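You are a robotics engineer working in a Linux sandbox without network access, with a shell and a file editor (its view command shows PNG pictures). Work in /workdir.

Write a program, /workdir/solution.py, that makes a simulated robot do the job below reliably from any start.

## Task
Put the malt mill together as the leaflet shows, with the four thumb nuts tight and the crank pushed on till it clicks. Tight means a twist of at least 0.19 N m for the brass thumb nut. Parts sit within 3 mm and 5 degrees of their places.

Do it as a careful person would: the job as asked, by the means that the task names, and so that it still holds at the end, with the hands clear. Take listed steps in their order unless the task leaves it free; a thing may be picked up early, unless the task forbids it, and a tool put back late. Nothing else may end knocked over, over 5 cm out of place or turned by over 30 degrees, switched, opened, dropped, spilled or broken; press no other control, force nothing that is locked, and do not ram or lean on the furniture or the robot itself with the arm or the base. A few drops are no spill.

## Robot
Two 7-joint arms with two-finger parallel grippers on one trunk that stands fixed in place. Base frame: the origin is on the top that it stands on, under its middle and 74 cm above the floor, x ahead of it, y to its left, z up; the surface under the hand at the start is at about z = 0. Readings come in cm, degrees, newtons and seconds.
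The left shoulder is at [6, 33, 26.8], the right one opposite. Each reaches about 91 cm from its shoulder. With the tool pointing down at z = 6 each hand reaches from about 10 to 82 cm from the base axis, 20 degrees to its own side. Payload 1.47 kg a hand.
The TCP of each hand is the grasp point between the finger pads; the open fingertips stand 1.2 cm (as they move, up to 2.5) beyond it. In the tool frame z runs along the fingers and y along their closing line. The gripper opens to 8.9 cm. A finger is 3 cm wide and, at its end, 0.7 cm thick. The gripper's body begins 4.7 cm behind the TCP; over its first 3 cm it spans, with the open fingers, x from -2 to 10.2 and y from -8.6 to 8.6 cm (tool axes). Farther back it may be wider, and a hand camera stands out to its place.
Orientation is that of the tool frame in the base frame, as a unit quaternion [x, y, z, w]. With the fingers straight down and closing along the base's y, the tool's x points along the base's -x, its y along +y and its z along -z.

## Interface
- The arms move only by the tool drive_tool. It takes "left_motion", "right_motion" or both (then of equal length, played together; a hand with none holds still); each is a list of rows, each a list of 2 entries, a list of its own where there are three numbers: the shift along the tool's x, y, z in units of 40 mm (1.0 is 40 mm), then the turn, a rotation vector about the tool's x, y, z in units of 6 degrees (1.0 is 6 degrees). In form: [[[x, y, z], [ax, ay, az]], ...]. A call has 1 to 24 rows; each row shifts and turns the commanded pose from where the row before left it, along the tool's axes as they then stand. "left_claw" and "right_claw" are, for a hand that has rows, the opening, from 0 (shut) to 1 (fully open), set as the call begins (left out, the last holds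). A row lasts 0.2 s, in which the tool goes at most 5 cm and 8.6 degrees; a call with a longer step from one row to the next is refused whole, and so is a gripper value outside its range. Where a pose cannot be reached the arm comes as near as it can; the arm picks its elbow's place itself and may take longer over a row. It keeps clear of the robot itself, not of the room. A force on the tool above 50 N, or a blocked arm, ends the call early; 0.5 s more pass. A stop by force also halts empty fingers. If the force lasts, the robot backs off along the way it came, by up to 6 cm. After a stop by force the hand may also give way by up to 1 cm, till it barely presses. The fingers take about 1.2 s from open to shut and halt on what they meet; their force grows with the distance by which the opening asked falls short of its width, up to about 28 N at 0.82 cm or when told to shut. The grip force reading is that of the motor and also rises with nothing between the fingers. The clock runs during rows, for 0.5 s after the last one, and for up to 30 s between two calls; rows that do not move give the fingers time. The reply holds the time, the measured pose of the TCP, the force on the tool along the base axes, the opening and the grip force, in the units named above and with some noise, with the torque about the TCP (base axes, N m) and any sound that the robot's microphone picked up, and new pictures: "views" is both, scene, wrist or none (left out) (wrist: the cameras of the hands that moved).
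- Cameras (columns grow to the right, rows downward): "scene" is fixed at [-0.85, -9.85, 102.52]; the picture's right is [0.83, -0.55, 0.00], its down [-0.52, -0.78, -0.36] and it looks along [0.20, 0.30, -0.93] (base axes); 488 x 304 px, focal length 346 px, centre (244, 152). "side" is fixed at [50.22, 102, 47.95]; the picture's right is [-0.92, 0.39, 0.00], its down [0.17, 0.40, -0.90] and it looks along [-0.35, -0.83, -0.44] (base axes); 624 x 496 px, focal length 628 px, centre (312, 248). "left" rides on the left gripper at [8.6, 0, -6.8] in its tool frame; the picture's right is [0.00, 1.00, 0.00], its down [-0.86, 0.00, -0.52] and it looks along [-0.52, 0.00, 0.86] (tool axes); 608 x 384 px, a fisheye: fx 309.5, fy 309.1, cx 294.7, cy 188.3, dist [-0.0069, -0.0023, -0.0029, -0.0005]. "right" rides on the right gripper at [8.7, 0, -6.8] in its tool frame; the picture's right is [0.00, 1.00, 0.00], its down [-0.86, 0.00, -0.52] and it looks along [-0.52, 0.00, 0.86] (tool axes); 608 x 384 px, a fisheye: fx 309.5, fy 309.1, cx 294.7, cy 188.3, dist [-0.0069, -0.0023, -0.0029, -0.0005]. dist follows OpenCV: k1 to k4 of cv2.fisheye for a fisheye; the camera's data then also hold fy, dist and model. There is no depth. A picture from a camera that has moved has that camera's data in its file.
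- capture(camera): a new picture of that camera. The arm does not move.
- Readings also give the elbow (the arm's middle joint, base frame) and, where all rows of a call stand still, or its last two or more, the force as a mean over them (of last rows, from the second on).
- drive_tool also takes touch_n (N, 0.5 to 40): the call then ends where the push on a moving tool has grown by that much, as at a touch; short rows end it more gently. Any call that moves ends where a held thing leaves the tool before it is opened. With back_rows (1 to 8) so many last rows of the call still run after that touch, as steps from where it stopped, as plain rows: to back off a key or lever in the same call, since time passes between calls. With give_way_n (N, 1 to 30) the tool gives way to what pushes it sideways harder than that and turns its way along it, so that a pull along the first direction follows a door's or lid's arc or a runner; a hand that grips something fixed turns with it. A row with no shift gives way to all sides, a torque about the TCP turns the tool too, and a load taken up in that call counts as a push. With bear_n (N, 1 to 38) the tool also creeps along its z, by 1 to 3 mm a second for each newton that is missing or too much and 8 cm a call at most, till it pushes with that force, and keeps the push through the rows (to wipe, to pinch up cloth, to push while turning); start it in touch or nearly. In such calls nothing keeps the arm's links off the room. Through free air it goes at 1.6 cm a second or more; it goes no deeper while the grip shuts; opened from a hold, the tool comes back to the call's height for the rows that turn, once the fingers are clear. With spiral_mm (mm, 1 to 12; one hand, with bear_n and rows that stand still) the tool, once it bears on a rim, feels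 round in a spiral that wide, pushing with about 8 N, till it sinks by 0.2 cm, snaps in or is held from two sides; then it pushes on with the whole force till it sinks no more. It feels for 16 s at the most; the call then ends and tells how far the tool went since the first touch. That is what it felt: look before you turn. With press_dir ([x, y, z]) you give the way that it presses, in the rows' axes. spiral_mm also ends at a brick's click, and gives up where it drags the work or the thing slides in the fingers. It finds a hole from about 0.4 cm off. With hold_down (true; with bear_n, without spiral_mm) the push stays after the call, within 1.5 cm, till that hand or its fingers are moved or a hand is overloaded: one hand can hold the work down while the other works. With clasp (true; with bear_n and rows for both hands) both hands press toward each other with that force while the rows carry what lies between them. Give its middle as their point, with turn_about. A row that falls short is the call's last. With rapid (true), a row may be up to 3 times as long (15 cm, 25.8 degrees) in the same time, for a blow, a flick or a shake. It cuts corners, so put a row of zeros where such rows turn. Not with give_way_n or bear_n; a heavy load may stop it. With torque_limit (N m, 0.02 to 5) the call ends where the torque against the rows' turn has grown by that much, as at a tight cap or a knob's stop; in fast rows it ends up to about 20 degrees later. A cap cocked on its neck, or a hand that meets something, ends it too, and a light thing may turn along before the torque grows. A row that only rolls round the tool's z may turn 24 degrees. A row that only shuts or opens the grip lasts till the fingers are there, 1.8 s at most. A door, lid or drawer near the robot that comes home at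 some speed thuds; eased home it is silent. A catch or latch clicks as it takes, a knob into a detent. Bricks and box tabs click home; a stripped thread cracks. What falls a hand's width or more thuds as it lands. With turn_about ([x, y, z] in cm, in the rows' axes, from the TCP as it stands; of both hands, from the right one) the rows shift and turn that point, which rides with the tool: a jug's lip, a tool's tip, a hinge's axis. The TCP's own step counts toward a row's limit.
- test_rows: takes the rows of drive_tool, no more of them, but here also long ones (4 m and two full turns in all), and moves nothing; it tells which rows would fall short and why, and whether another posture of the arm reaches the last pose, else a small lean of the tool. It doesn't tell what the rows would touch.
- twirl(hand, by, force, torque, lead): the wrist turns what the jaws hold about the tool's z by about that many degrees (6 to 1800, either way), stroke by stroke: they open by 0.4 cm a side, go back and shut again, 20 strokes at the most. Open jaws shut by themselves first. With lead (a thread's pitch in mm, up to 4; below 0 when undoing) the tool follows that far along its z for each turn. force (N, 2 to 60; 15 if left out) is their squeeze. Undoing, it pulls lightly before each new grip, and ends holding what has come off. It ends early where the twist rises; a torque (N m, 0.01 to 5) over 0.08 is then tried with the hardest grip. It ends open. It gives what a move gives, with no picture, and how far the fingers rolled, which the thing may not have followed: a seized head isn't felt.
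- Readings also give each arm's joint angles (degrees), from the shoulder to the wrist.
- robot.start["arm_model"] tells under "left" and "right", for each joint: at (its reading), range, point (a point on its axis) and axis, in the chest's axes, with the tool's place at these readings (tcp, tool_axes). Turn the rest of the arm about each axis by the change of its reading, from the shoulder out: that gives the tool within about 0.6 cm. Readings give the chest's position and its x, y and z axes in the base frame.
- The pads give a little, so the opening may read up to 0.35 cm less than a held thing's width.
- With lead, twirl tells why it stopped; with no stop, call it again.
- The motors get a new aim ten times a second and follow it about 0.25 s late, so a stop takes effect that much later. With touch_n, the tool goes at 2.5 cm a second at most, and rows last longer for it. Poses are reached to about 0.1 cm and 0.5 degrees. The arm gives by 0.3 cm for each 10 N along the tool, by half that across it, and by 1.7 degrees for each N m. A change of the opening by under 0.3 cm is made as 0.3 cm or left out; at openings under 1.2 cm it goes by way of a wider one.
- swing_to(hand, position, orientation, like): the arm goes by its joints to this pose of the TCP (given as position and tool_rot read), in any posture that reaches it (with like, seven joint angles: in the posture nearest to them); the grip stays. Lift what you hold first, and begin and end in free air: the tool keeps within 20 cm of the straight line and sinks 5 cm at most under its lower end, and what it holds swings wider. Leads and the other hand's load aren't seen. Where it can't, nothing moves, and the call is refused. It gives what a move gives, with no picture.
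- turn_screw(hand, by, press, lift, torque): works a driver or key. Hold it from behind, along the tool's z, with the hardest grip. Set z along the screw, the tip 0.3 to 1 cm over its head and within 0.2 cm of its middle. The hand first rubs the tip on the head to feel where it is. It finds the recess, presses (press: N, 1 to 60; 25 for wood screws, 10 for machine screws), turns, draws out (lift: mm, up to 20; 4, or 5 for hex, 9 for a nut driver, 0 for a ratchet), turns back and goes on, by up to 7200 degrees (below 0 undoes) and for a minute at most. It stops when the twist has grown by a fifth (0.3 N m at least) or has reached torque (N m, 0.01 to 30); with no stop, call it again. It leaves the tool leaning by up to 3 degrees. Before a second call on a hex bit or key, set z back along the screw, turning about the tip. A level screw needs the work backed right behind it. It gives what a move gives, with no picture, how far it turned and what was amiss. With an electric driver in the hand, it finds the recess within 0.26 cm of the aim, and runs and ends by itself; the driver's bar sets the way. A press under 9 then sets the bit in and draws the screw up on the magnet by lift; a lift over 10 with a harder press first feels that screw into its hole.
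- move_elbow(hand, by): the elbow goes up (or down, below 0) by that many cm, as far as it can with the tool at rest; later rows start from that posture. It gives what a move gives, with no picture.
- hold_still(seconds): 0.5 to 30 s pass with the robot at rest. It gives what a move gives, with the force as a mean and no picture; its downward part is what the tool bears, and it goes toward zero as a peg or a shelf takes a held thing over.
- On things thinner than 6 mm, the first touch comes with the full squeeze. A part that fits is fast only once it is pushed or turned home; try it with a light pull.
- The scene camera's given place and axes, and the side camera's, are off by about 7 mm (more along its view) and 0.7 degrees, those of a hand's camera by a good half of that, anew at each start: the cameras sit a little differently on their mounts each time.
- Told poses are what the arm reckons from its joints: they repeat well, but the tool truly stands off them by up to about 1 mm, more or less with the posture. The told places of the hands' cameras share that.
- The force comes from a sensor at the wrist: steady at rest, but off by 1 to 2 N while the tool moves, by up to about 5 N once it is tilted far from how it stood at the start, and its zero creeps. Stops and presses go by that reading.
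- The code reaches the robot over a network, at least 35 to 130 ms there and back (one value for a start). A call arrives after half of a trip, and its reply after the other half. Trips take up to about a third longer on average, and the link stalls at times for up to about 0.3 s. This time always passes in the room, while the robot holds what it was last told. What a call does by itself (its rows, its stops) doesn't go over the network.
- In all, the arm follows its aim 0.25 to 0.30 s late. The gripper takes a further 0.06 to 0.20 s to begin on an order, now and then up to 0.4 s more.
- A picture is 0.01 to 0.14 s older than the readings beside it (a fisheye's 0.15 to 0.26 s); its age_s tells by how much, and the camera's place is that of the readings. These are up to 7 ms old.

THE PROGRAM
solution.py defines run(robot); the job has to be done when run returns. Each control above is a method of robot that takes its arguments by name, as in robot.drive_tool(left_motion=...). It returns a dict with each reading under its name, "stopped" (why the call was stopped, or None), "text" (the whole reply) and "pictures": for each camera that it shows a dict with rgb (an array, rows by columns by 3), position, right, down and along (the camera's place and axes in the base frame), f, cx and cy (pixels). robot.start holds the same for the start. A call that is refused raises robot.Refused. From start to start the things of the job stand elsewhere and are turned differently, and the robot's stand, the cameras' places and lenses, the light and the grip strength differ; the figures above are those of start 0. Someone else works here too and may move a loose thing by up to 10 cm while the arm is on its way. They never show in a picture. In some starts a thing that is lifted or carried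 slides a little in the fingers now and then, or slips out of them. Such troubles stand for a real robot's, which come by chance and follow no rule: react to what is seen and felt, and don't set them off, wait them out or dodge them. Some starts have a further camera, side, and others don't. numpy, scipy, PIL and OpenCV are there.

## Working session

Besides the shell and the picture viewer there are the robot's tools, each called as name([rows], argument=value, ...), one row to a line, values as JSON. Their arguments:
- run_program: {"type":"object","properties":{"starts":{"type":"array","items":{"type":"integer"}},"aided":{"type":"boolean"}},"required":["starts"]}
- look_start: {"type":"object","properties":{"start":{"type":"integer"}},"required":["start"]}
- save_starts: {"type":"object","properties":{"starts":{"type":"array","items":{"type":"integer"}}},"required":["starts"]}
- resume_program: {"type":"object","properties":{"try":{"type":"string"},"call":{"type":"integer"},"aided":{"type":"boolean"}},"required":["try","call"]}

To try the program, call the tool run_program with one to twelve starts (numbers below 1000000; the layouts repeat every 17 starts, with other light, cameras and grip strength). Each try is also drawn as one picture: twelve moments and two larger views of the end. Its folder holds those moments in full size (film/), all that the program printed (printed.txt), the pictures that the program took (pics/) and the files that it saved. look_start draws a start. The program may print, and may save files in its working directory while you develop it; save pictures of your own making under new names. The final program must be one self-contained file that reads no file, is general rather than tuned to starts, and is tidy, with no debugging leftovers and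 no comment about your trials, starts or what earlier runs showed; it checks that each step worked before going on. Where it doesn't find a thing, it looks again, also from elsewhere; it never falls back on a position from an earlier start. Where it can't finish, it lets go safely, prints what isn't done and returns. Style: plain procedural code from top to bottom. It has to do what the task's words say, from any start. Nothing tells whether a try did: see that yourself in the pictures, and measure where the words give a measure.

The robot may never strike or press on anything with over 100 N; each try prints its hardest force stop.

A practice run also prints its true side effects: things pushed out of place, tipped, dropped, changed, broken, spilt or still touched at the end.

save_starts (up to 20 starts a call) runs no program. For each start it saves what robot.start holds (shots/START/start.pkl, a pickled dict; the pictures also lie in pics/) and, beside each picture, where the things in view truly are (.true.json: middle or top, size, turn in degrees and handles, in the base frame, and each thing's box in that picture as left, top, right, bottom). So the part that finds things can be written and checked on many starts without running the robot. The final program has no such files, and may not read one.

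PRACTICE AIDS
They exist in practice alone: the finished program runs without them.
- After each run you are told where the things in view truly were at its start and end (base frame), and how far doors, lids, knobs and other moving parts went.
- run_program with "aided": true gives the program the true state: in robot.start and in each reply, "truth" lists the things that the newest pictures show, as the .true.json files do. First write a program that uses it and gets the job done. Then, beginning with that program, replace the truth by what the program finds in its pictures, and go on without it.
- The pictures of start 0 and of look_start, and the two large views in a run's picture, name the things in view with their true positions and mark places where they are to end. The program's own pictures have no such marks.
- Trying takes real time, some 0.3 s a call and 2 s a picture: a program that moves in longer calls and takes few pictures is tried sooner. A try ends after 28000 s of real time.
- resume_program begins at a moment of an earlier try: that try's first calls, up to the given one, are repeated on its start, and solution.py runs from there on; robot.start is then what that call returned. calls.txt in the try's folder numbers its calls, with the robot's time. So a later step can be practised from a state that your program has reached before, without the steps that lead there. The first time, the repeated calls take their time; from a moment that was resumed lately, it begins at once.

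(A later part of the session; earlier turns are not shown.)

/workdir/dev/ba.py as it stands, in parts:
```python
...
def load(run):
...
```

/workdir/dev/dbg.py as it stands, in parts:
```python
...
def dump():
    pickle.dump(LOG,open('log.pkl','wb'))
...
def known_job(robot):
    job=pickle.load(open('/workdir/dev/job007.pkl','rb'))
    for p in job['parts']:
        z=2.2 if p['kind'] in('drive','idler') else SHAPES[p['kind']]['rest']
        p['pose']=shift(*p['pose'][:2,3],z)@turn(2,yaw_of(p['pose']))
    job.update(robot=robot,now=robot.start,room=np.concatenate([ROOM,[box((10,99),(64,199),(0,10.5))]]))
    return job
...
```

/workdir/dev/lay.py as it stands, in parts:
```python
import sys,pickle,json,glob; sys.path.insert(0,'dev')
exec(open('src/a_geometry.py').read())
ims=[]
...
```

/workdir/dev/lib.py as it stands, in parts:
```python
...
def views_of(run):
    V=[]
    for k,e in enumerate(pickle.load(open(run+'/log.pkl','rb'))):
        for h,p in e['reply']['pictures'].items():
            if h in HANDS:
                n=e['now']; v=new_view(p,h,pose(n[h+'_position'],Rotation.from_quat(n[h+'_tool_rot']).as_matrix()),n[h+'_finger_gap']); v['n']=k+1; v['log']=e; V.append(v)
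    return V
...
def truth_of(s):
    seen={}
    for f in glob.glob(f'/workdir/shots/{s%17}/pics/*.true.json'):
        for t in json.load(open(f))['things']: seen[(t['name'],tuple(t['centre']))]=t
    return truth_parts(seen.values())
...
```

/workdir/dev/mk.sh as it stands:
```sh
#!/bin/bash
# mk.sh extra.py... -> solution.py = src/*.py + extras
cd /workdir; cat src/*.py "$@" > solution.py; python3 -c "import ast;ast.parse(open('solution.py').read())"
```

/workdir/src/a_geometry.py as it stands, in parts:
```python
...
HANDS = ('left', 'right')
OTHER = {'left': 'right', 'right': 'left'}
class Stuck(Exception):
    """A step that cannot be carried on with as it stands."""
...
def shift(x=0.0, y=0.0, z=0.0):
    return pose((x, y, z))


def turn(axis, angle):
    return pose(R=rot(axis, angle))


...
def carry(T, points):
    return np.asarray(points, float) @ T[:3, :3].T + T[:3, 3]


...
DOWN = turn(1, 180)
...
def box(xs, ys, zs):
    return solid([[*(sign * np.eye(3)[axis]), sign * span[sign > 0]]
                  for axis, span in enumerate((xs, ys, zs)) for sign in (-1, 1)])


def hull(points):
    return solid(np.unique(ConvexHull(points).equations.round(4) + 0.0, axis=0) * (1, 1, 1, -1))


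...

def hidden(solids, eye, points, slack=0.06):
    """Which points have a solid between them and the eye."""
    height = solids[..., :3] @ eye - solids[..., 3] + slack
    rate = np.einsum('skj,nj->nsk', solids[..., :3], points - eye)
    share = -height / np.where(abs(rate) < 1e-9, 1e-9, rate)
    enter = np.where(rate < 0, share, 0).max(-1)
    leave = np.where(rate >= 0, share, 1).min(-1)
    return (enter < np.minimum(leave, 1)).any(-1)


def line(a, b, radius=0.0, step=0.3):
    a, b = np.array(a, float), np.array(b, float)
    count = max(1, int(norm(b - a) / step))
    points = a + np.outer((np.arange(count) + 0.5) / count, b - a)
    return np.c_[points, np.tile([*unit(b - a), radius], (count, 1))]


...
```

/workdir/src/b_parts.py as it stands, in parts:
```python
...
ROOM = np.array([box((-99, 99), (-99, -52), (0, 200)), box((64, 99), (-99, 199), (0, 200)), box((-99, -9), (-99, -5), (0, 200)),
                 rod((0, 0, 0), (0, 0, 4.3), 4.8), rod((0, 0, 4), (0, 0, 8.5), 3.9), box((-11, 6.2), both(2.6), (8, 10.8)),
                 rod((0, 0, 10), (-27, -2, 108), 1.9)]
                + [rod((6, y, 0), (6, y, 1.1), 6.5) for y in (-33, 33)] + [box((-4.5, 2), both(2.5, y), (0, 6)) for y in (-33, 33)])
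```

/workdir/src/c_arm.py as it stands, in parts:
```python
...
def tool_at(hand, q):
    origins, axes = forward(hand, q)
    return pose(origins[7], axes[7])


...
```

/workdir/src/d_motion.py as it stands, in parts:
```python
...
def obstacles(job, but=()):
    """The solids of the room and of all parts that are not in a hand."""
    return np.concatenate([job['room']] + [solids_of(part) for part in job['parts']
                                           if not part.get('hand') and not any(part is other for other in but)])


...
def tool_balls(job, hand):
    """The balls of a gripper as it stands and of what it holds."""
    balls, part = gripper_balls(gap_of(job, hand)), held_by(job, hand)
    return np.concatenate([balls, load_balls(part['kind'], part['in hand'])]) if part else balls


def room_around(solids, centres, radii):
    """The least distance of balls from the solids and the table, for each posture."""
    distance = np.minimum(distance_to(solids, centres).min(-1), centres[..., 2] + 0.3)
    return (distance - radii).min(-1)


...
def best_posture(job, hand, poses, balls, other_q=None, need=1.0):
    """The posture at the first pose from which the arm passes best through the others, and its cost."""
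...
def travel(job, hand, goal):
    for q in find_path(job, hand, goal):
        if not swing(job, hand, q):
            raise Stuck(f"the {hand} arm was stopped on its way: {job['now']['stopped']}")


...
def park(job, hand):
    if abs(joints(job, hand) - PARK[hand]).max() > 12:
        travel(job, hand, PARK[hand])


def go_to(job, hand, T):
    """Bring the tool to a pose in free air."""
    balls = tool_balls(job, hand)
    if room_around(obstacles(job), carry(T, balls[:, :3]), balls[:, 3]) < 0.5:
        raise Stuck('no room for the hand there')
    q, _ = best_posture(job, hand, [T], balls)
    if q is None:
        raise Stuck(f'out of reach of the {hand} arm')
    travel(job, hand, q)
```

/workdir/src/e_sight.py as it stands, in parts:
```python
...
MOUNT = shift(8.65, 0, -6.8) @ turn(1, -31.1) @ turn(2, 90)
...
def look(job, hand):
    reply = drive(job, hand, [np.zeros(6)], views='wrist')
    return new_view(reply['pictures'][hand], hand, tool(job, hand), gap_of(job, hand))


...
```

run_program(starts=[0], aided=true)

```text
start 0: the program ran to its end; ended at 50 s after 28 calls; force stops 0; side effects: none; picture: runs/008_start0/film.png
truly, at the start (base frame, cm): mill frame middle [33.3, 16.6, 7.3], turned 94.0 degrees; bronze bearing block middle [20.6, 33.4, 1.1], turned -56.0 degrees; black bearing bar middle [36.3, 33.8, 1.4], turned 90.0 degrees; bronze bearing block middle [17.9, 45.5, 1.1], turned 85.0 degrees; black bearing bar middle [36.1, 38.5, 1.4], turned -100.0 degrees; long drive roller middle [21.9, -10.5, 2.2], turned 169.0 degrees; short idler roller middle [29.0, -10.7, 2.2], turned 169.0 degrees; grain hopper middle [40.4, 54.5, 5.0], turned 32.0 degrees; brass thumb nut middle [5.9, -7.8, 0.9], turned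 116.0 degrees; brass thumb nut middle [10.0, 16.8, 0.9], turned -28.0 degrees; brass thumb nut middle [5.8, 10.8, 0.9], turned -66.0 degrees; brass thumb nut middle [17.0, 7.4, 0.9], turned 160.0 degrees; red handled crank middle [41.3, -3.8, 1.2], turned -25.0 degrees; mill leaflet middle [59.1, 22.0, 13.3], turned -90.0 degrees; red banded airlock middle [42.2, 68.5, 5.5], turned 90.0 degrees; roller cradle middle [25.5, -10.0, 1.1], turned -101.0 degrees
truly, at the end (base frame, cm): mill frame middle [26.8, 17.9, 7.3], turned 49.0 degrees; bronze bearing block middle [20.6, 33.4, 1.1], turned -56.0 degrees; black bearing bar middle [36.3, 33.8, 1.4], turned 90.0 degrees; bronze bearing block middle [17.9, 45.5, 1.1], turned 85.0 degrees; black bearing bar middle [36.1, 38.5, 1.4], turned -100.0 degrees; long drive roller middle [21.9, -10.5, 2.2], turned 169.0 degrees; short idler roller middle [29.0, -10.7, 2.2], turned 169.0 degrees; grain hopper middle [40.4, 54.5, 5.0], turned 32.0 degrees; brass thumb nut middle [5.9, -7.8, 0.9], turned 116.0 degrees; brass thumb nut middle [10.0, 16.8, 0.9], turned -28.0 degrees; brass thumb nut middle [5.8, 10.8, 0.9], turned -66.0 degrees; brass thumb nut middle [17.0, 7.4, 0.9], turned 160.0 degrees; red handled crank middle [41.3, -3.8, 1.2], turned -25.0 degrees; red bung middle [20.7, 75.5, 1.6], turned 90.0 degrees; yellow bung middle [20.7, 68.5, 1.6], turned 90.0 degrees; roller cradle middle [25.5, -10.0, 1.1], turned -101.0 degrees
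#6 t13 hover [33.68 10.61 17.7 ] F [0.1, 0.0, 0.1] T [-0.01, 0.01, 0.0] gap 3.99 0.0
#9 t19 down [33.77 10.61  7.66] F [-0.1, 0.0, 0.3] T [-0.01, -0.02, 0.0] gap 3.99 0.0
#11 t22 shut [33.76 10.55  7.64] F [-0.6, -3.8, 1.7] T [0.04, -0.09, 0.13] gap 1.6 27.6
#13 t25 slide y [33.61  9.78  7.67] F [-1.0, 3.1, 0.2] T [-0.02, 0.0, 0.03] gap 1.6 27.9
#15 t27 slide back [33.81 10.06  7.67] F [-3.4, -9.1, 3.6] T [-0.06, 0.3, 0.23] gap 1.6 28.2
#17 t30 lift 1 [33.76 10.92  8.37] F [0.0, 0.0, -12.3] T [-0.72, -0.07, 0.0] gap 1.6 28.0
#19 t34 lift 5 [33.78 10.57 13.06] F [-0.1, 0.0, -12.3] T [-0.76, -0.07, 0.0] gap 1.6 27.9
#22 t39 moved [22.93 13.02 12.75] F [-0.3, -0.3, -12.4] T [-0.55, 0.47, 0.0] gap 1.6 27.5
#25 t45 down [22.87 13.1   7.79] F [0.4, 0.6, -10.9] T [-0.38, 0.26, 0.08] gap 1.6 27.8
[3.3, 1.3, 4.8, 0.7, 0.9, 0.8, 2.3, 4.7, 1.2, 1.5, 1.4, 2.0, 2.2, 2.8, 1.9, 2.1, 1.3, 3.8, 1.0, 2.3, 4.1, 1.5, 3.2, 2.9, 0.7, 0.9, 0.9, 1.1]
```

```bash
cd /workdir
python3 - <<'EOF'
s=open('src/a_geometry.py').read()
a=s.index("def hidden("); b=s.index("def line(")
s=s[:a]+'''def hidden(solids, eye, points, slack=0.06):
    """Which points have a solid between them and the eye."""
    rays = (points - eye).astype(np.float32)
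    enter, leave = np.zeros((len(rays), len(solids)), np.float32), np.ones((len(rays), len(solids)), np.float32)
    for planes in solids.astype(np.float32).transpose(1, 0, 2):
        rate = rays @ planes[:, :3].T + 1e-12
        share = (planes[:, 3] - slack - planes[:, :3] @ eye.astype(np.float32)) / rate
        np.maximum(enter, share, out=enter, where=rate < 0)
        np.minimum(leave, share, out=leave, where=rate > 0)
    return (enter < leave).any(1)


'''+s[b:]
open('src/a_geometry.py','w').write(s)
s=open('src/d_motion.py').read()
s=s[:s.index("def go_to(")]+'''def tool_room(solids, poses, balls):
    """The least distance of a tool from the solids and the table at these poses."""
    return room_around(solids, np.array([carry(T, balls[:, :3]) for T in poses]), balls[:, 3]).min()


def go_to_any(job, hand, choices):
    """Swing the tool to the handiest of several (pose, penalty) choices in free air."""
    balls, solids = tool_balls(job, hand), obstacles(job)
    reachable = [(*best_posture(job, hand, [T], balls), penalty) for T, penalty in choices if tool_room(solids, [T], balls) > 2]
    reachable = [choice for choice in reachable if choice[0] is not None]
    if not reachable:
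        raise Stuck(f'out of reach of the {hand} arm')
    travel(job, hand, min(reachable, key=lambda choice: choice[1] + choice[2])[0])


'''
open('src/d_motion.py','w').write(s)
EOF
cat > src/f_find.py <<'EOF'
# ---------------------------------------------------------------- finding the parts

def look_at(job, hand, target, distance, yaws=range(0, 360, 45), tilts=(20, 5)):
    """A picture of a point from above, with the wrist turned to one of the yaws."""
    aim = shift(*-carry(MOUNT, (0, -0.15 * distance, distance)))
    go_to_any(job, hand, [(shift(*target) @ turn(2, yaw) @ turn(1, tilt) @ DOWN @ aim, 0.3 * abs(tilt - tilts[0]))
                          for yaw in yaws for tilt in tilts])
    return look(job, hand)


SURVEY = {'right': [((30, -10, 0), (180, 135, 225)), ((12, 8, 0), (90, 45, 135)), ((42, 8, 0), (0, -45, 45))],
          'left': [((32, 30, 0), (180, 225, 135)), ((38, 48, 0), (270, 315, 0)), ((14, 50, 0), (270, 225, 315))]}
UNSEEN = np.array([box((-5, 99), (-28, 199), (0, 16)), hull([(x, y, z) for x, z in ((42, 0), (55, 28), (70, 28), (70, 0)) for y in (-15, 56)])])


EOF
cat > dev/x3.py <<'EOF'
def run(robot):
    job=dict(robot=robot,now=robot.start,parts=[],room=np.concatenate([ROOM,UNSEEN]),mount={h:MOUNT for h in HANDS})
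    F=[t for t in robot.start['truth'] if 'frame' in t['name']][0]['centre']
    try:
        for h in ('right','left'):
            park(job,OTHER[h])
            for target,yaws in SURVEY[h]:
                try: look_at(job,h,target,44,yaws)
                except Stuck as e: print(h,target,e)
            for yaws in ((90,135),(270,315)):
                try: look_at(job,h,(*F[:2],8),27,yaws,(10,20))
                except Stuck as e: print(h,yaws,e)
    finally: dump()
EOF
dev/mk.sh dev/dbg.py dev/x3.py
cat > dev/fake.py <<'EOF'
# kinematic stand-in for the robot, for planning tests
from lib import *
class Fake:
    class Refused(Exception): pass
    def __init__(s,start):
        s.start=pickle.load(open(f'/workdir/shots/{start}/start.pkl','rb')); s.q={h:np.array(s.start[h+'_joint angles']) for h in HANDS}; s.gap={h:8.88 for h in HANDS}; s.n=0; s.verbose=True
    def state(s):
        r=dict(stopped=None,text='',pictures=s.start['pictures'],t=0)
        for h in HANDS:
            T=tool_at(h,s.q[h]); r.update({h+'_position':T[:3,3],h+'_tool_rot':Rotation.from_matrix(T[:3,:3]).as_quat(),h+'_joint angles':s.q[h],h+'_finger_gap':s.gap[h]})
        return r
    def swing_to(s,hand,position,orientation,like):
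        s.q[hand]=np.array(like); s.n+=1
        if s.verbose: print('  swing',hand,np.round(position),np.round(like))
        return s.state()
    def drive_tool(s,**a): return s.state()
EOF
cat > dev/t7.py <<'EOF'
from fake import *
for st in (0,2):
    robot=Fake(st); job=dict(robot=robot,now=robot.start,parts=[],room=np.concatenate([ROOM,UNSEEN]),mount={h:MOUNT for h in HANDS})
    F=[p for p in truth_of(st) if p['kind']=='frame'][0]['pose'][:3,3]; t=time.time()
    for h in ('right','left'):
        park(job,OTHER[h])
        for target,yaws in SURVEY[h]:
            try: look_at(job,h,target,44,yaws); print(h,target)
            except Stuck as e: print(h,target,e)
        for yaws in ((90,135),(270,315)):
            try: look_at(job,h,(*F[:2],8),27,yaws,(10,20)); print(h,yaws)
            except Stuck as e: print(h,yaws,e)
    print(time.time()-t)
EOF
python3 dev/t7.py
```

```text
  swing left [21. 74. 33.] [-135.  -10.   60.  105.    8.   85.    0.]
  swing right [34. -6. 35.] [ 25. -23.  15. 120.   7.  77.  -7.]
right (30, -10, 0)
  swing right [15. 11. 35.] [  46.   11.   31.   84.    5.  104. -147.]
right (12, 8, 0)
  swing right [45.  5. 35.] [ 13.  17.  29.  80.  12.  87. -95.]
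right (42, 8, 0)
  swing right [32. 18. 26.] [ 48.  23.  24.  82. -19.  82. 119.]
right (90, 135)
  swing right [33. 15. 26.] [ 36.   9.  24. 103.   2.  60. -31.]
right (270, 315)
  swing right [ 45. -23.  33.] [ 15. -15.   0. 115.   0.  80.   0.]
  swing left [37. 30. 35.] [ -9. -37.  10. 130.   6.  81.  -1.]
left (32, 30, 0)
  swing left [41. 45. 35.] [-19. -13.   9. 110. -14.  94. 125.]
left (38, 48, 0)
  swing left [17. 47. 35.] [-24. -58.  -0. 140. -19. 104. 107.]
left (14, 50, 0)
  swing left [33. 18. 26.] [ 26. -37.  -3. 144.   8.  68. -69.]
left (90, 135)
  swing left [33. 15. 26.] [ 27. -25.  10. 134.  -4.  77. 127.]
left (270, 315)
1.0796210765838623
  swing left [21. 74. 33.] [-135.  -10.   60.  105.    8.   85.    0.]
  swing right [34. -6. 35.] [ 25. -23.  15. 120.   7.  77.  -7.]
right (30, -10, 0)
  swing right [15. 11. 35.] [  46.   11.   31.   84.    5.  104. -147.]
right (12, 8, 0)
  swing right [45.  5. 35.] [ 13.  17.  29.  80.  12.  87. -95.]
right (42, 8, 0)
right (90, 135) out of reach of the right arm
  swing right [22. 23. 26.] [ 37.  10.  37. 108.  -0.  44. -17.]
right (270, 315)
  swing right [ 45. -23.  33.] [ 15. -15.   0. 115.   0.  80.   0.]
  swing left [37. 30. 35.] [ -9. -37.  10. 130.   6.  81.  -1.]
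left (32, 30, 0)
  swing left [41. 45. 35.] [-19. -13.   9. 110. -14.  94. 125.]
left (38, 48, 0)
  swing left [17. 47. 35.] [-24. -58.  -0. 140. -19. 104. 107.]
left (14, 50, 0)
  swing left [22. 29. 26.] [  4. -69.  -4. 158.   6.  90. -87.]
left (90, 135)
  swing left [26. 25. 26.] [ -2. -40.  24. 142.   5.  93. 149.]
left (270, 315)
1.0197350978851318
```

run_program(starts=[1,2,3,4,5,6], aided=true)

```text
start 1: the program ran to its end; ended at 51 s after 22 calls; force stops 0; side effects: none; picture: runs/009_start1/film.png
truly, at the start (base frame, cm): mill frame middle [27.8, 21.1, 7.3], turned 3.0 degrees; bronze bearing block middle [9.2, 12.5, 1.1], turned -33.0 degrees; black bearing bar middle [39.3, 8.0, 1.4], turned 87.0 degrees; bronze bearing block middle [42.6, 28.6, 1.1], turned -8.0 degrees; black bearing bar middle [39.7, 39.9, 1.4], turned -66.0 degrees; long drive roller middle [17.9, -5.7, 2.2], turned -167.0 degrees; short idler roller middle [24.4, -2.9, 2.2], turned -167.0 degrees; grain hopper middle [42.4, 52.2, 5.0], turned -1.0 degrees; brass thumb nut middle [43.7, 16.2, 0.9], turned -84.0 degrees; brass thumb nut middle [23.5, 33.8, 0.9], turned 90.0 degrees; brass thumb nut middle [8.1, 24.7, 0.9], turned 27.0 degrees; brass thumb nut middle [30.3, 35.9, 0.9], turned -126.0 degrees; red handled crank middle [36.0, -10.0, 1.2], turned 9.0 degrees; mill leaflet middle [59.0, 20.8, 13.3], turned -89.0 degrees; roller cradle middle [21.0, -3.7, 1.1], turned -77.0 degrees
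truly, at the end (base frame, cm): mill frame middle [27.8, 21.1, 7.3], turned 3.0 degrees; bronze bearing block middle [9.2, 12.5, 1.1], turned -33.0 degrees; black bearing bar middle [39.3, 8.0, 1.4], turned 87.0 degrees; bronze bearing block middle [42.6, 28.6, 1.1], turned -8.0 degrees; black bearing bar middle [39.7, 39.9, 1.4], turned -66.0 degrees; long drive roller middle [17.9, -5.7, 2.2], turned -167.0 degrees; short idler roller middle [24.4, -2.9, 2.2], turned -167.0 degrees; grain hopper middle [42.4, 52.2, 5.0], turned -1.0 degrees; brass thumb nut middle [43.7, 16.2, 0.9], turned -84.0 degrees; brass thumb nut middle [23.5, 33.8, 0.9], turned 90.0 degrees; brass thumb nut middle [8.1, 24.7, 0.9], turned 27.0 degrees; brass thumb nut middle [30.3, 35.9, 0.9], turned -126.0 degrees; red handled crank middle [36.0, -10.0, 1.2], turned 9.0 degrees; mill leaflet middle [59.0, 20.8, 13.3], turned -89.0 degrees; roller cradle middle [21.0, -3.7, 1.1], turned -77.0 degrees

start 2: the program ran to its end; ended at 43 s after 20 calls; force stops 0; side effects: none; picture: runs/009_start2/film.png
truly, at the start (base frame, cm): mill frame middle [22.4, 28.0, 7.3], turned -85.0 degrees; bronze bearing block middle [13.6, 40.1, 1.1], turned -88.0 degrees; black bearing bar middle [32.6, 40.0, 1.4], turned -86.0 degrees; bronze bearing block middle [33.6, 46.3, 1.1], turned -93.0 degrees; black bearing bar middle [42.3, 58.3, 1.4], turned 166.0 degrees; long drive roller middle [19.6, -3.7, 2.2], turned -175.0 degrees; short idler roller middle [26.5, -1.9, 2.2], turned -175.0 degrees; grain hopper middle [19.3, 58.0, 5.0], turned -14.0 degrees; brass thumb nut middle [7.6, 23.1, 0.9], turned -161.0 degrees; brass thumb nut middle [29.9, 15.4, 0.9],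 turned 59.0 degrees; brass thumb nut middle [10.4, 0.6, 0.9], turned -173.0 degrees; brass thumb nut middle [37.0, 26.1, 0.9], turned 178.0 degrees; red handled crank middle [40.1, 6.9, 1.2], turned 20.0 degrees; mill leaflet middle [58.8, 26.3, 13.3], turned -87.0 degrees; roller cradle middle [22.9, -2.2, 1.1], turned -85.0 degrees; red banded airlock middle [42.2, 73.5, 5.5], turned 90.0 degrees
truly, at the end (base frame, cm): mill frame middle [22.4, 28.0, 7.3], turned -85.0 degrees; bronze bearing block middle [13.6, 40.1, 1.1], turned -89.0 degrees; black bearing bar middle [32.6, 40.0, 1.4], turned -86.0 degrees; bronze bearing block middle [33.6, 46.3, 1.1], turned -93.0 degrees; black bearing bar middle [42.3, 58.3, 1.4], turned 166.0 degrees; long drive roller middle [19.6, -3.7, 2.2], turned -175.0 degrees; short idler roller middle [26.5, -1.9, 2.2], turned -175.0 degrees; grain hopper middle [19.3, 58.0, 5.0], turned -14.0 degrees; brass thumb nut middle [7.6, 23.1, 0.9], turned -161.0 degrees; brass thumb nut middle [29.9, 15.4, 0.9], turned 59.0 degrees; brass thumb nut middle [10.4, 0.6, 0.9], turned -173.0 degrees; brass thumb nut middle [37.0, 26.1, 0.9], turned 178.0 degrees; red handled crank middle [40.1, 6.9, 1.2], turned 20.0 degrees; mill leaflet middle [58.8, 26.3, 13.3], turned -87.0 degrees; roller cradle middle [22.9, -2.2, 1.1], turned -85.0 degrees
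right (90, 135) out of reach of the right arm

start 3: the program ran to its end; ended at 46 s after 22 calls; force stops 0; side effects: none; picture: runs/009_start3/film.png
truly, at the start (base frame, cm): mill frame middle [18.4, 19.1, 7.3], turned 93.0 degrees; bronze bearing block middle [23.7, 40.8, 1.1], turned 50.0 degrees; black bearing bar middle [33.7, 28.6, 1.4], turned -123.0 degrees; bronze bearing block middle [42.6, 32.9, 1.1], turned -177.0 degrees; black bearing bar middle [40.1, 16.1, 1.4], turned -62.0 degrees; long drive roller middle [21.6, -8.0, 2.2], turned -178.0 degrees; short idler roller middle [28.5, -6.6, 2.2], turned -178.0 degrees; grain hopper middle [30.0, 53.9, 5.0], turned -178.0 degrees; brass thumb nut middle [43.5, 22.8, 0.9], turned -11.0 degrees; brass thumb nut middle [37.0, 37.2, 0.9], turned -95.0 degrees; brass thumb nut middle [12.6, 4.6, 0.9], turned 84.0 degrees; brass thumb nut middle [29.4, 7.4, 0.9], turned -82.0 degrees; red handled crank middle [38.9, 1.8, 1.2], turned -2.0 degrees; red banded airlock middle [42.2, 68.5, 5.5], turned 90.0 degrees; white airlock bell middle [34.7, 68.5, 2.1], turned 90.0 degrees; mill leaflet middle [60.0, 21.5, 13.3], turned -90.0 degrees
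truly, at the end (base frame, cm): mill frame middle [18.4, 19.1, 7.3], turned 93.0 degrees; bronze bearing block middle [23.7, 40.8, 1.1], turned 50.0 degrees; black bearing bar middle [33.7, 28.6, 1.4], turned -123.0 degrees; bronze bearing block middle [42.6, 32.9, 1.1], turned -177.0 degrees; black bearing bar middle [40.1, 16.1, 1.4], turned -62.0 degrees; long drive roller middle [21.6, -8.0, 2.2], turned -178.0 degrees; short idler roller middle [28.5, -6.6, 2.2], turned -178.0 degrees; grain hopper middle [30.0, 53.9, 5.0], turned -178.0 degrees; brass thumb nut middle [43.5, 22.8, 0.9], turned -11.0 degrees; brass thumb nut middle [37.0, 37.2, 0.9], turned -95.0 degrees; brass thumb nut middle [12.6, 4.6, 0.9], turned 84.0 degrees; brass thumb nut middle [29.4, 7.4, 0.9], turned -82.0 degrees; red handled crank middle [38.9, 1.8, 1.2], turned -2.0 degrees; roller cradle middle [24.9, -6.7, 1.1], turned -88.0 degrees; mill leaflet middle [60.0, 21.5, 13.3], turned -90.0 degrees
right (90, 135) the right arm cannot swing there: it found no way there; nothing moved

start 4: the program ran to its end; ended at 50 s after 22 calls; force stops 0; side effects: none; picture: runs/009_start4/film.png
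truly, at the start (base frame, cm): mill frame middle [28.5, 20.1, 7.3], turned -93.0 degrees; bronze bearing block middle [6.5, 19.6, 1.1], turned -142.0 degrees; black bearing bar middle [37.0, 36.0, 1.4], turned -46.0 degrees; bronze bearing block middle [20.9, 38.3, 1.1], turned 25.0 degrees; black bearing bar middle [42.5, 10.0, 1.4], turned -31.0 degrees; long drive roller middle [18.2, -10.6, 2.2], turned -170.0 degrees; short idler roller middle [24.9, -8.2, 2.2], turned -170.0 degrees; grain hopper middle [34.4, 55.3, 5.0], turned 155.0 degrees; brass thumb nut middle [15.0, 25.2, 0.9], turned 175.0 degrees; brass thumb nut middle [44.2, 26.5, 0.9], turned -106.0 degrees; brass thumb nut middle [51.8, -3.8, 0.9], turned 4.0 degrees; brass thumb nut middle [12.6, 5.1, 0.9], turned -86.0 degrees; red handled crank middle [35.2, -9.4, 1.2], turned -2.0 degrees; red banded airlock middle [42.2, 68.5, 5.5], turned 90.0 degrees; white airlock bell middle [34.7, 68.5, 2.1], turned 90.0 degrees; blue banded airlock middle [42.2, 75.5, 5.5], turned 90.0 degrees
truly, at the end (base frame, cm): mill frame middle [28.5, 20.1, 7.3], turned -93.0 degrees; bronze bearing block middle [6.5, 19.6, 1.1], turned -142.0 degrees; black bearing bar middle [37.0, 36.0, 1.4], turned -46.0 degrees; bronze bearing block middle [20.9, 38.3, 1.1], turned 25.0 degrees; black bearing bar middle [42.5, 10.0, 1.4], turned -31.0 degrees; long drive roller middle [18.2, -10.6, 2.2], turned -170.0 degrees; short idler roller middle [24.9, -8.2, 2.2], turned -170.0 degrees; grain hopper middle [34.4, 55.3, 5.0], turned 155.0 degrees; brass thumb nut middle [15.0, 25.2, 0.9], turned 175.0 degrees; brass thumb nut middle [44.2, 26.5, 0.9], turned -106.0 degrees; brass thumb nut middle [51.8, -3.8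, 0.9], turned 4.0 degrees; brass thumb nut middle [12.6, 5.1, 0.9], turned -86.0 degrees; red handled crank middle [35.2, -9.4, 1.2], turned -2.0 degrees; mill leaflet middle [59.1, 22.0, 13.3], turned -90.0 degrees; roller cradle middle [21.4, -8.8, 1.1], turned -80.0 degrees

start 5: the program ran to its end; ended at 50 s after 22 calls; force stops 0; side effects: none; picture: runs/009_start5/film.png
truly, at the start (base frame, cm): mill frame middle [25.5, 13.3, 7.3], turned -174.0 degrees; bronze bearing block middle [29.3, 29.8, 1.1], turned -5.0 degrees; black bearing bar middle [42.1, 17.8, 1.4], turned -171.0 degrees; bronze bearing block middle [33.5, 39.9, 1.1], turned -89.0 degrees; black bearing bar middle [41.8, 51.5, 1.4], turned -1.0 degrees; long drive roller middle [21.0, -9.4, 2.2], turned -167.0 degrees; short idler roller middle [27.6, -6.7, 2.2], turned -167.0 degrees; grain hopper middle [29.0, 54.1, 5.0], turned -118.0 degrees; brass thumb nut middle [20.3, 35.4, 0.9], turned -107.0 degrees; brass thumb nut middle [12.3, 19.7, 0.9], turned -63.0 degrees; brass thumb nut middle [40.7, 6.7, 0.9], turned 167.0 degrees; brass thumb nut middle [7.7, -0.3, 0.9], turned -142.0 degrees; red handled crank middle [40.0, -3.0, 1.2], turned 4.0 degrees; mill leaflet middle [56.5, 15.9, 13.3], turned -90.0 degrees; red banded airlock middle [42.2, 68.5, 5.5], turned 90.0 degrees; white airlock bell middle [34.7, 68.5, 2.1], turned 90.0 degrees
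truly, at the end (base frame, cm): mill frame middle [25.5, 13.3, 7.3], turned -174.0 degrees; bronze bearing block middle [29.3, 29.8, 1.1], turned -5.0 degrees; black bearing bar middle [42.1, 17.8, 1.4], turned -171.0 degrees; bronze bearing block middle [33.5, 39.9, 1.1], turned -89.0 degrees; black bearing bar middle [41.8, 51.5, 1.4], turned -1.0 degrees; long drive roller middle [21.0, -9.4, 2.2], turned -167.0 degrees; short idler roller middle [27.6, -6.7, 2.2], turned -167.0 degrees; grain hopper middle [29.0, 54.1, 5.0], turned -118.0 degrees; brass thumb nut middle [20.3, 35.4, 0.9], turned -107.0 degrees; brass thumb nut middle [12.3, 19.7, 0.9], turned -63.0 degrees; brass thumb nut middle [40.7, 6.7, 0.9], turned 167.0 degrees; brass thumb nut middle [7.7, -0.3, 0.9], turned -142.0 degrees; red handled crank middle [40.0, -3.0, 1.2], turned 4.0 degrees; roller cradle middle [24.1, -7.5, 1.1], turned -77.0 degrees; mill leaflet middle [56.5, 15.9, 13.3], turned -90.0 degrees

start 6: the program ran to its end; ended at 45 s after 20 calls; force stops 0; side effects: none; picture: runs/009_start6/film.png
truly, at the start (base frame, cm): mill frame middle [21.4, 24.7, 7.3], turned -97.0 degrees; bronze bearing block middle [33.8, 28.8, 1.1], turned 6.0 degrees; black bearing bar middle [18.6, 51.5, 1.4], turned -163.0 degrees; bronze bearing block middle [7.8, 19.7, 1.1], turned 16.0 degrees; black bearing bar middle [31.6, 40.6, 1.4], turned -102.0 degrees; long drive roller middle [10.3, -4.9, 2.2], turned -173.0 degrees; short idler roller middle [17.1, -2.8, 2.2], turned -173.0 degrees; grain hopper middle [38.3, 56.5, 5.0], turned 6.0 degrees; brass thumb nut middle [39.9, 26.9, 0.9], turned -146.0 degrees; brass thumb nut middle [27.8, 8.7,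 0.9], turned -25.0 degrees; brass thumb nut middle [45.3, -1.6, 0.9], turned -3.0 degrees; brass thumb nut middle [5.6, 9.9, 0.9], turned 134.0 degrees; red handled crank middle [37.6, 7.7, 1.2], turned 2.0 degrees; mill leaflet middle [55.3, 24.2, 13.3], turned -90.0 degrees; red banded airlock middle [37.2, 73.5, 5.5], turned 90.0 degrees
truly, at the end (base frame, cm): mill frame middle [21.4, 24.7, 7.3], turned -97.0 degrees; bronze bearing block middle [33.8, 28.8, 1.1], turned 6.0 degrees; black bearing bar middle [18.6, 51.5, 1.4], turned -163.0 degrees; bronze bearing block middle [7.8, 19.7, 1.1], turned 16.0 degrees; black bearing bar middle [31.6, 40.6, 1.4], turned -102.0 degrees; long drive roller middle [10.3, -4.9, 2.2], turned -173.0 degrees; short idler roller middle [17.1, -2.8, 2.2], turned -173.0 degrees; grain hopper middle [38.3, 56.5, 5.0], turned 6.0 degrees; brass thumb nut middle [39.9, 26.9, 0.9], turned -146.0 degrees; brass thumb nut middle [27.8, 8.7, 0.9], turned -25.0 degrees; brass thumb nut middle [45.3, -1.6, 0.9], turned -3.0 degrees; brass thumb nut middle [5.6, 9.9, 0.9], turned 134.0 degrees; red handled crank middle [37.6, 7.7, 1.2], turned 2.0 degrees; roller cradle middle [13.5, -3.3, 1.1], turned -83.0 degrees; mill leaflet middle [55.3, 24.2, 13.3], turned -90.0 degrees
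right (90, 135) out of reach of the right arm
```

```bash
ls -la --time-style=full-iso /workdir/runs/*/log.pkl
```

```text
-rw-r--r-- 1 agent agent  3493804 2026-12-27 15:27:30.971730895 +0000 /workdir/runs/004_start0/log.pkl
-rw-r--r-- 1 agent agent 15628917 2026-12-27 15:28:51.599733842 +0000 /workdir/runs/005_start0/log.pkl
-rw-r--r-- 1 agent agent 16852698 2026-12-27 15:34:09.191745450 +0000 /workdir/runs/006_start4/log.pkl
-rw-r--r-- 1 agent agent 32257021 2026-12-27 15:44:51.583768929 +0000 /workdir/runs/007_start0/log.pkl
-rw-r--r-- 1 agent agent  3120142 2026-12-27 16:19:12.911358977 +0000 /workdir/runs/008_start0/log.pkl
-rw-r--r-- 1 agent agent  7200732 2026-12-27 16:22:52.038736576 +0000 /workdir/runs/009_start1/log.pkl
-rw-r--r-- 1 agent agent  6482155 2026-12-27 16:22:41.825024324 +0000 /workdir/runs/009_start2/log.pkl
-rw-r--r-- 1 agent agent  6490779 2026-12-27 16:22:38.119851769 +0000 /workdir/runs/009_start3/log.pkl
-rw-r--r-- 1 agent agent  7200554 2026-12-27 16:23:16.844407747 +0000 /workdir/runs/009_start4/log.pkl
-rw-r--r-- 1 agent agent  7200580 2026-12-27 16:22:49.792497799 +0000 /workdir/runs/009_start5/log.pkl
-rw-r--r-- 1 agent agent  6482058 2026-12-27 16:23:12.073691381 +0000 /workdir/runs/009_start6/log.pkl
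```

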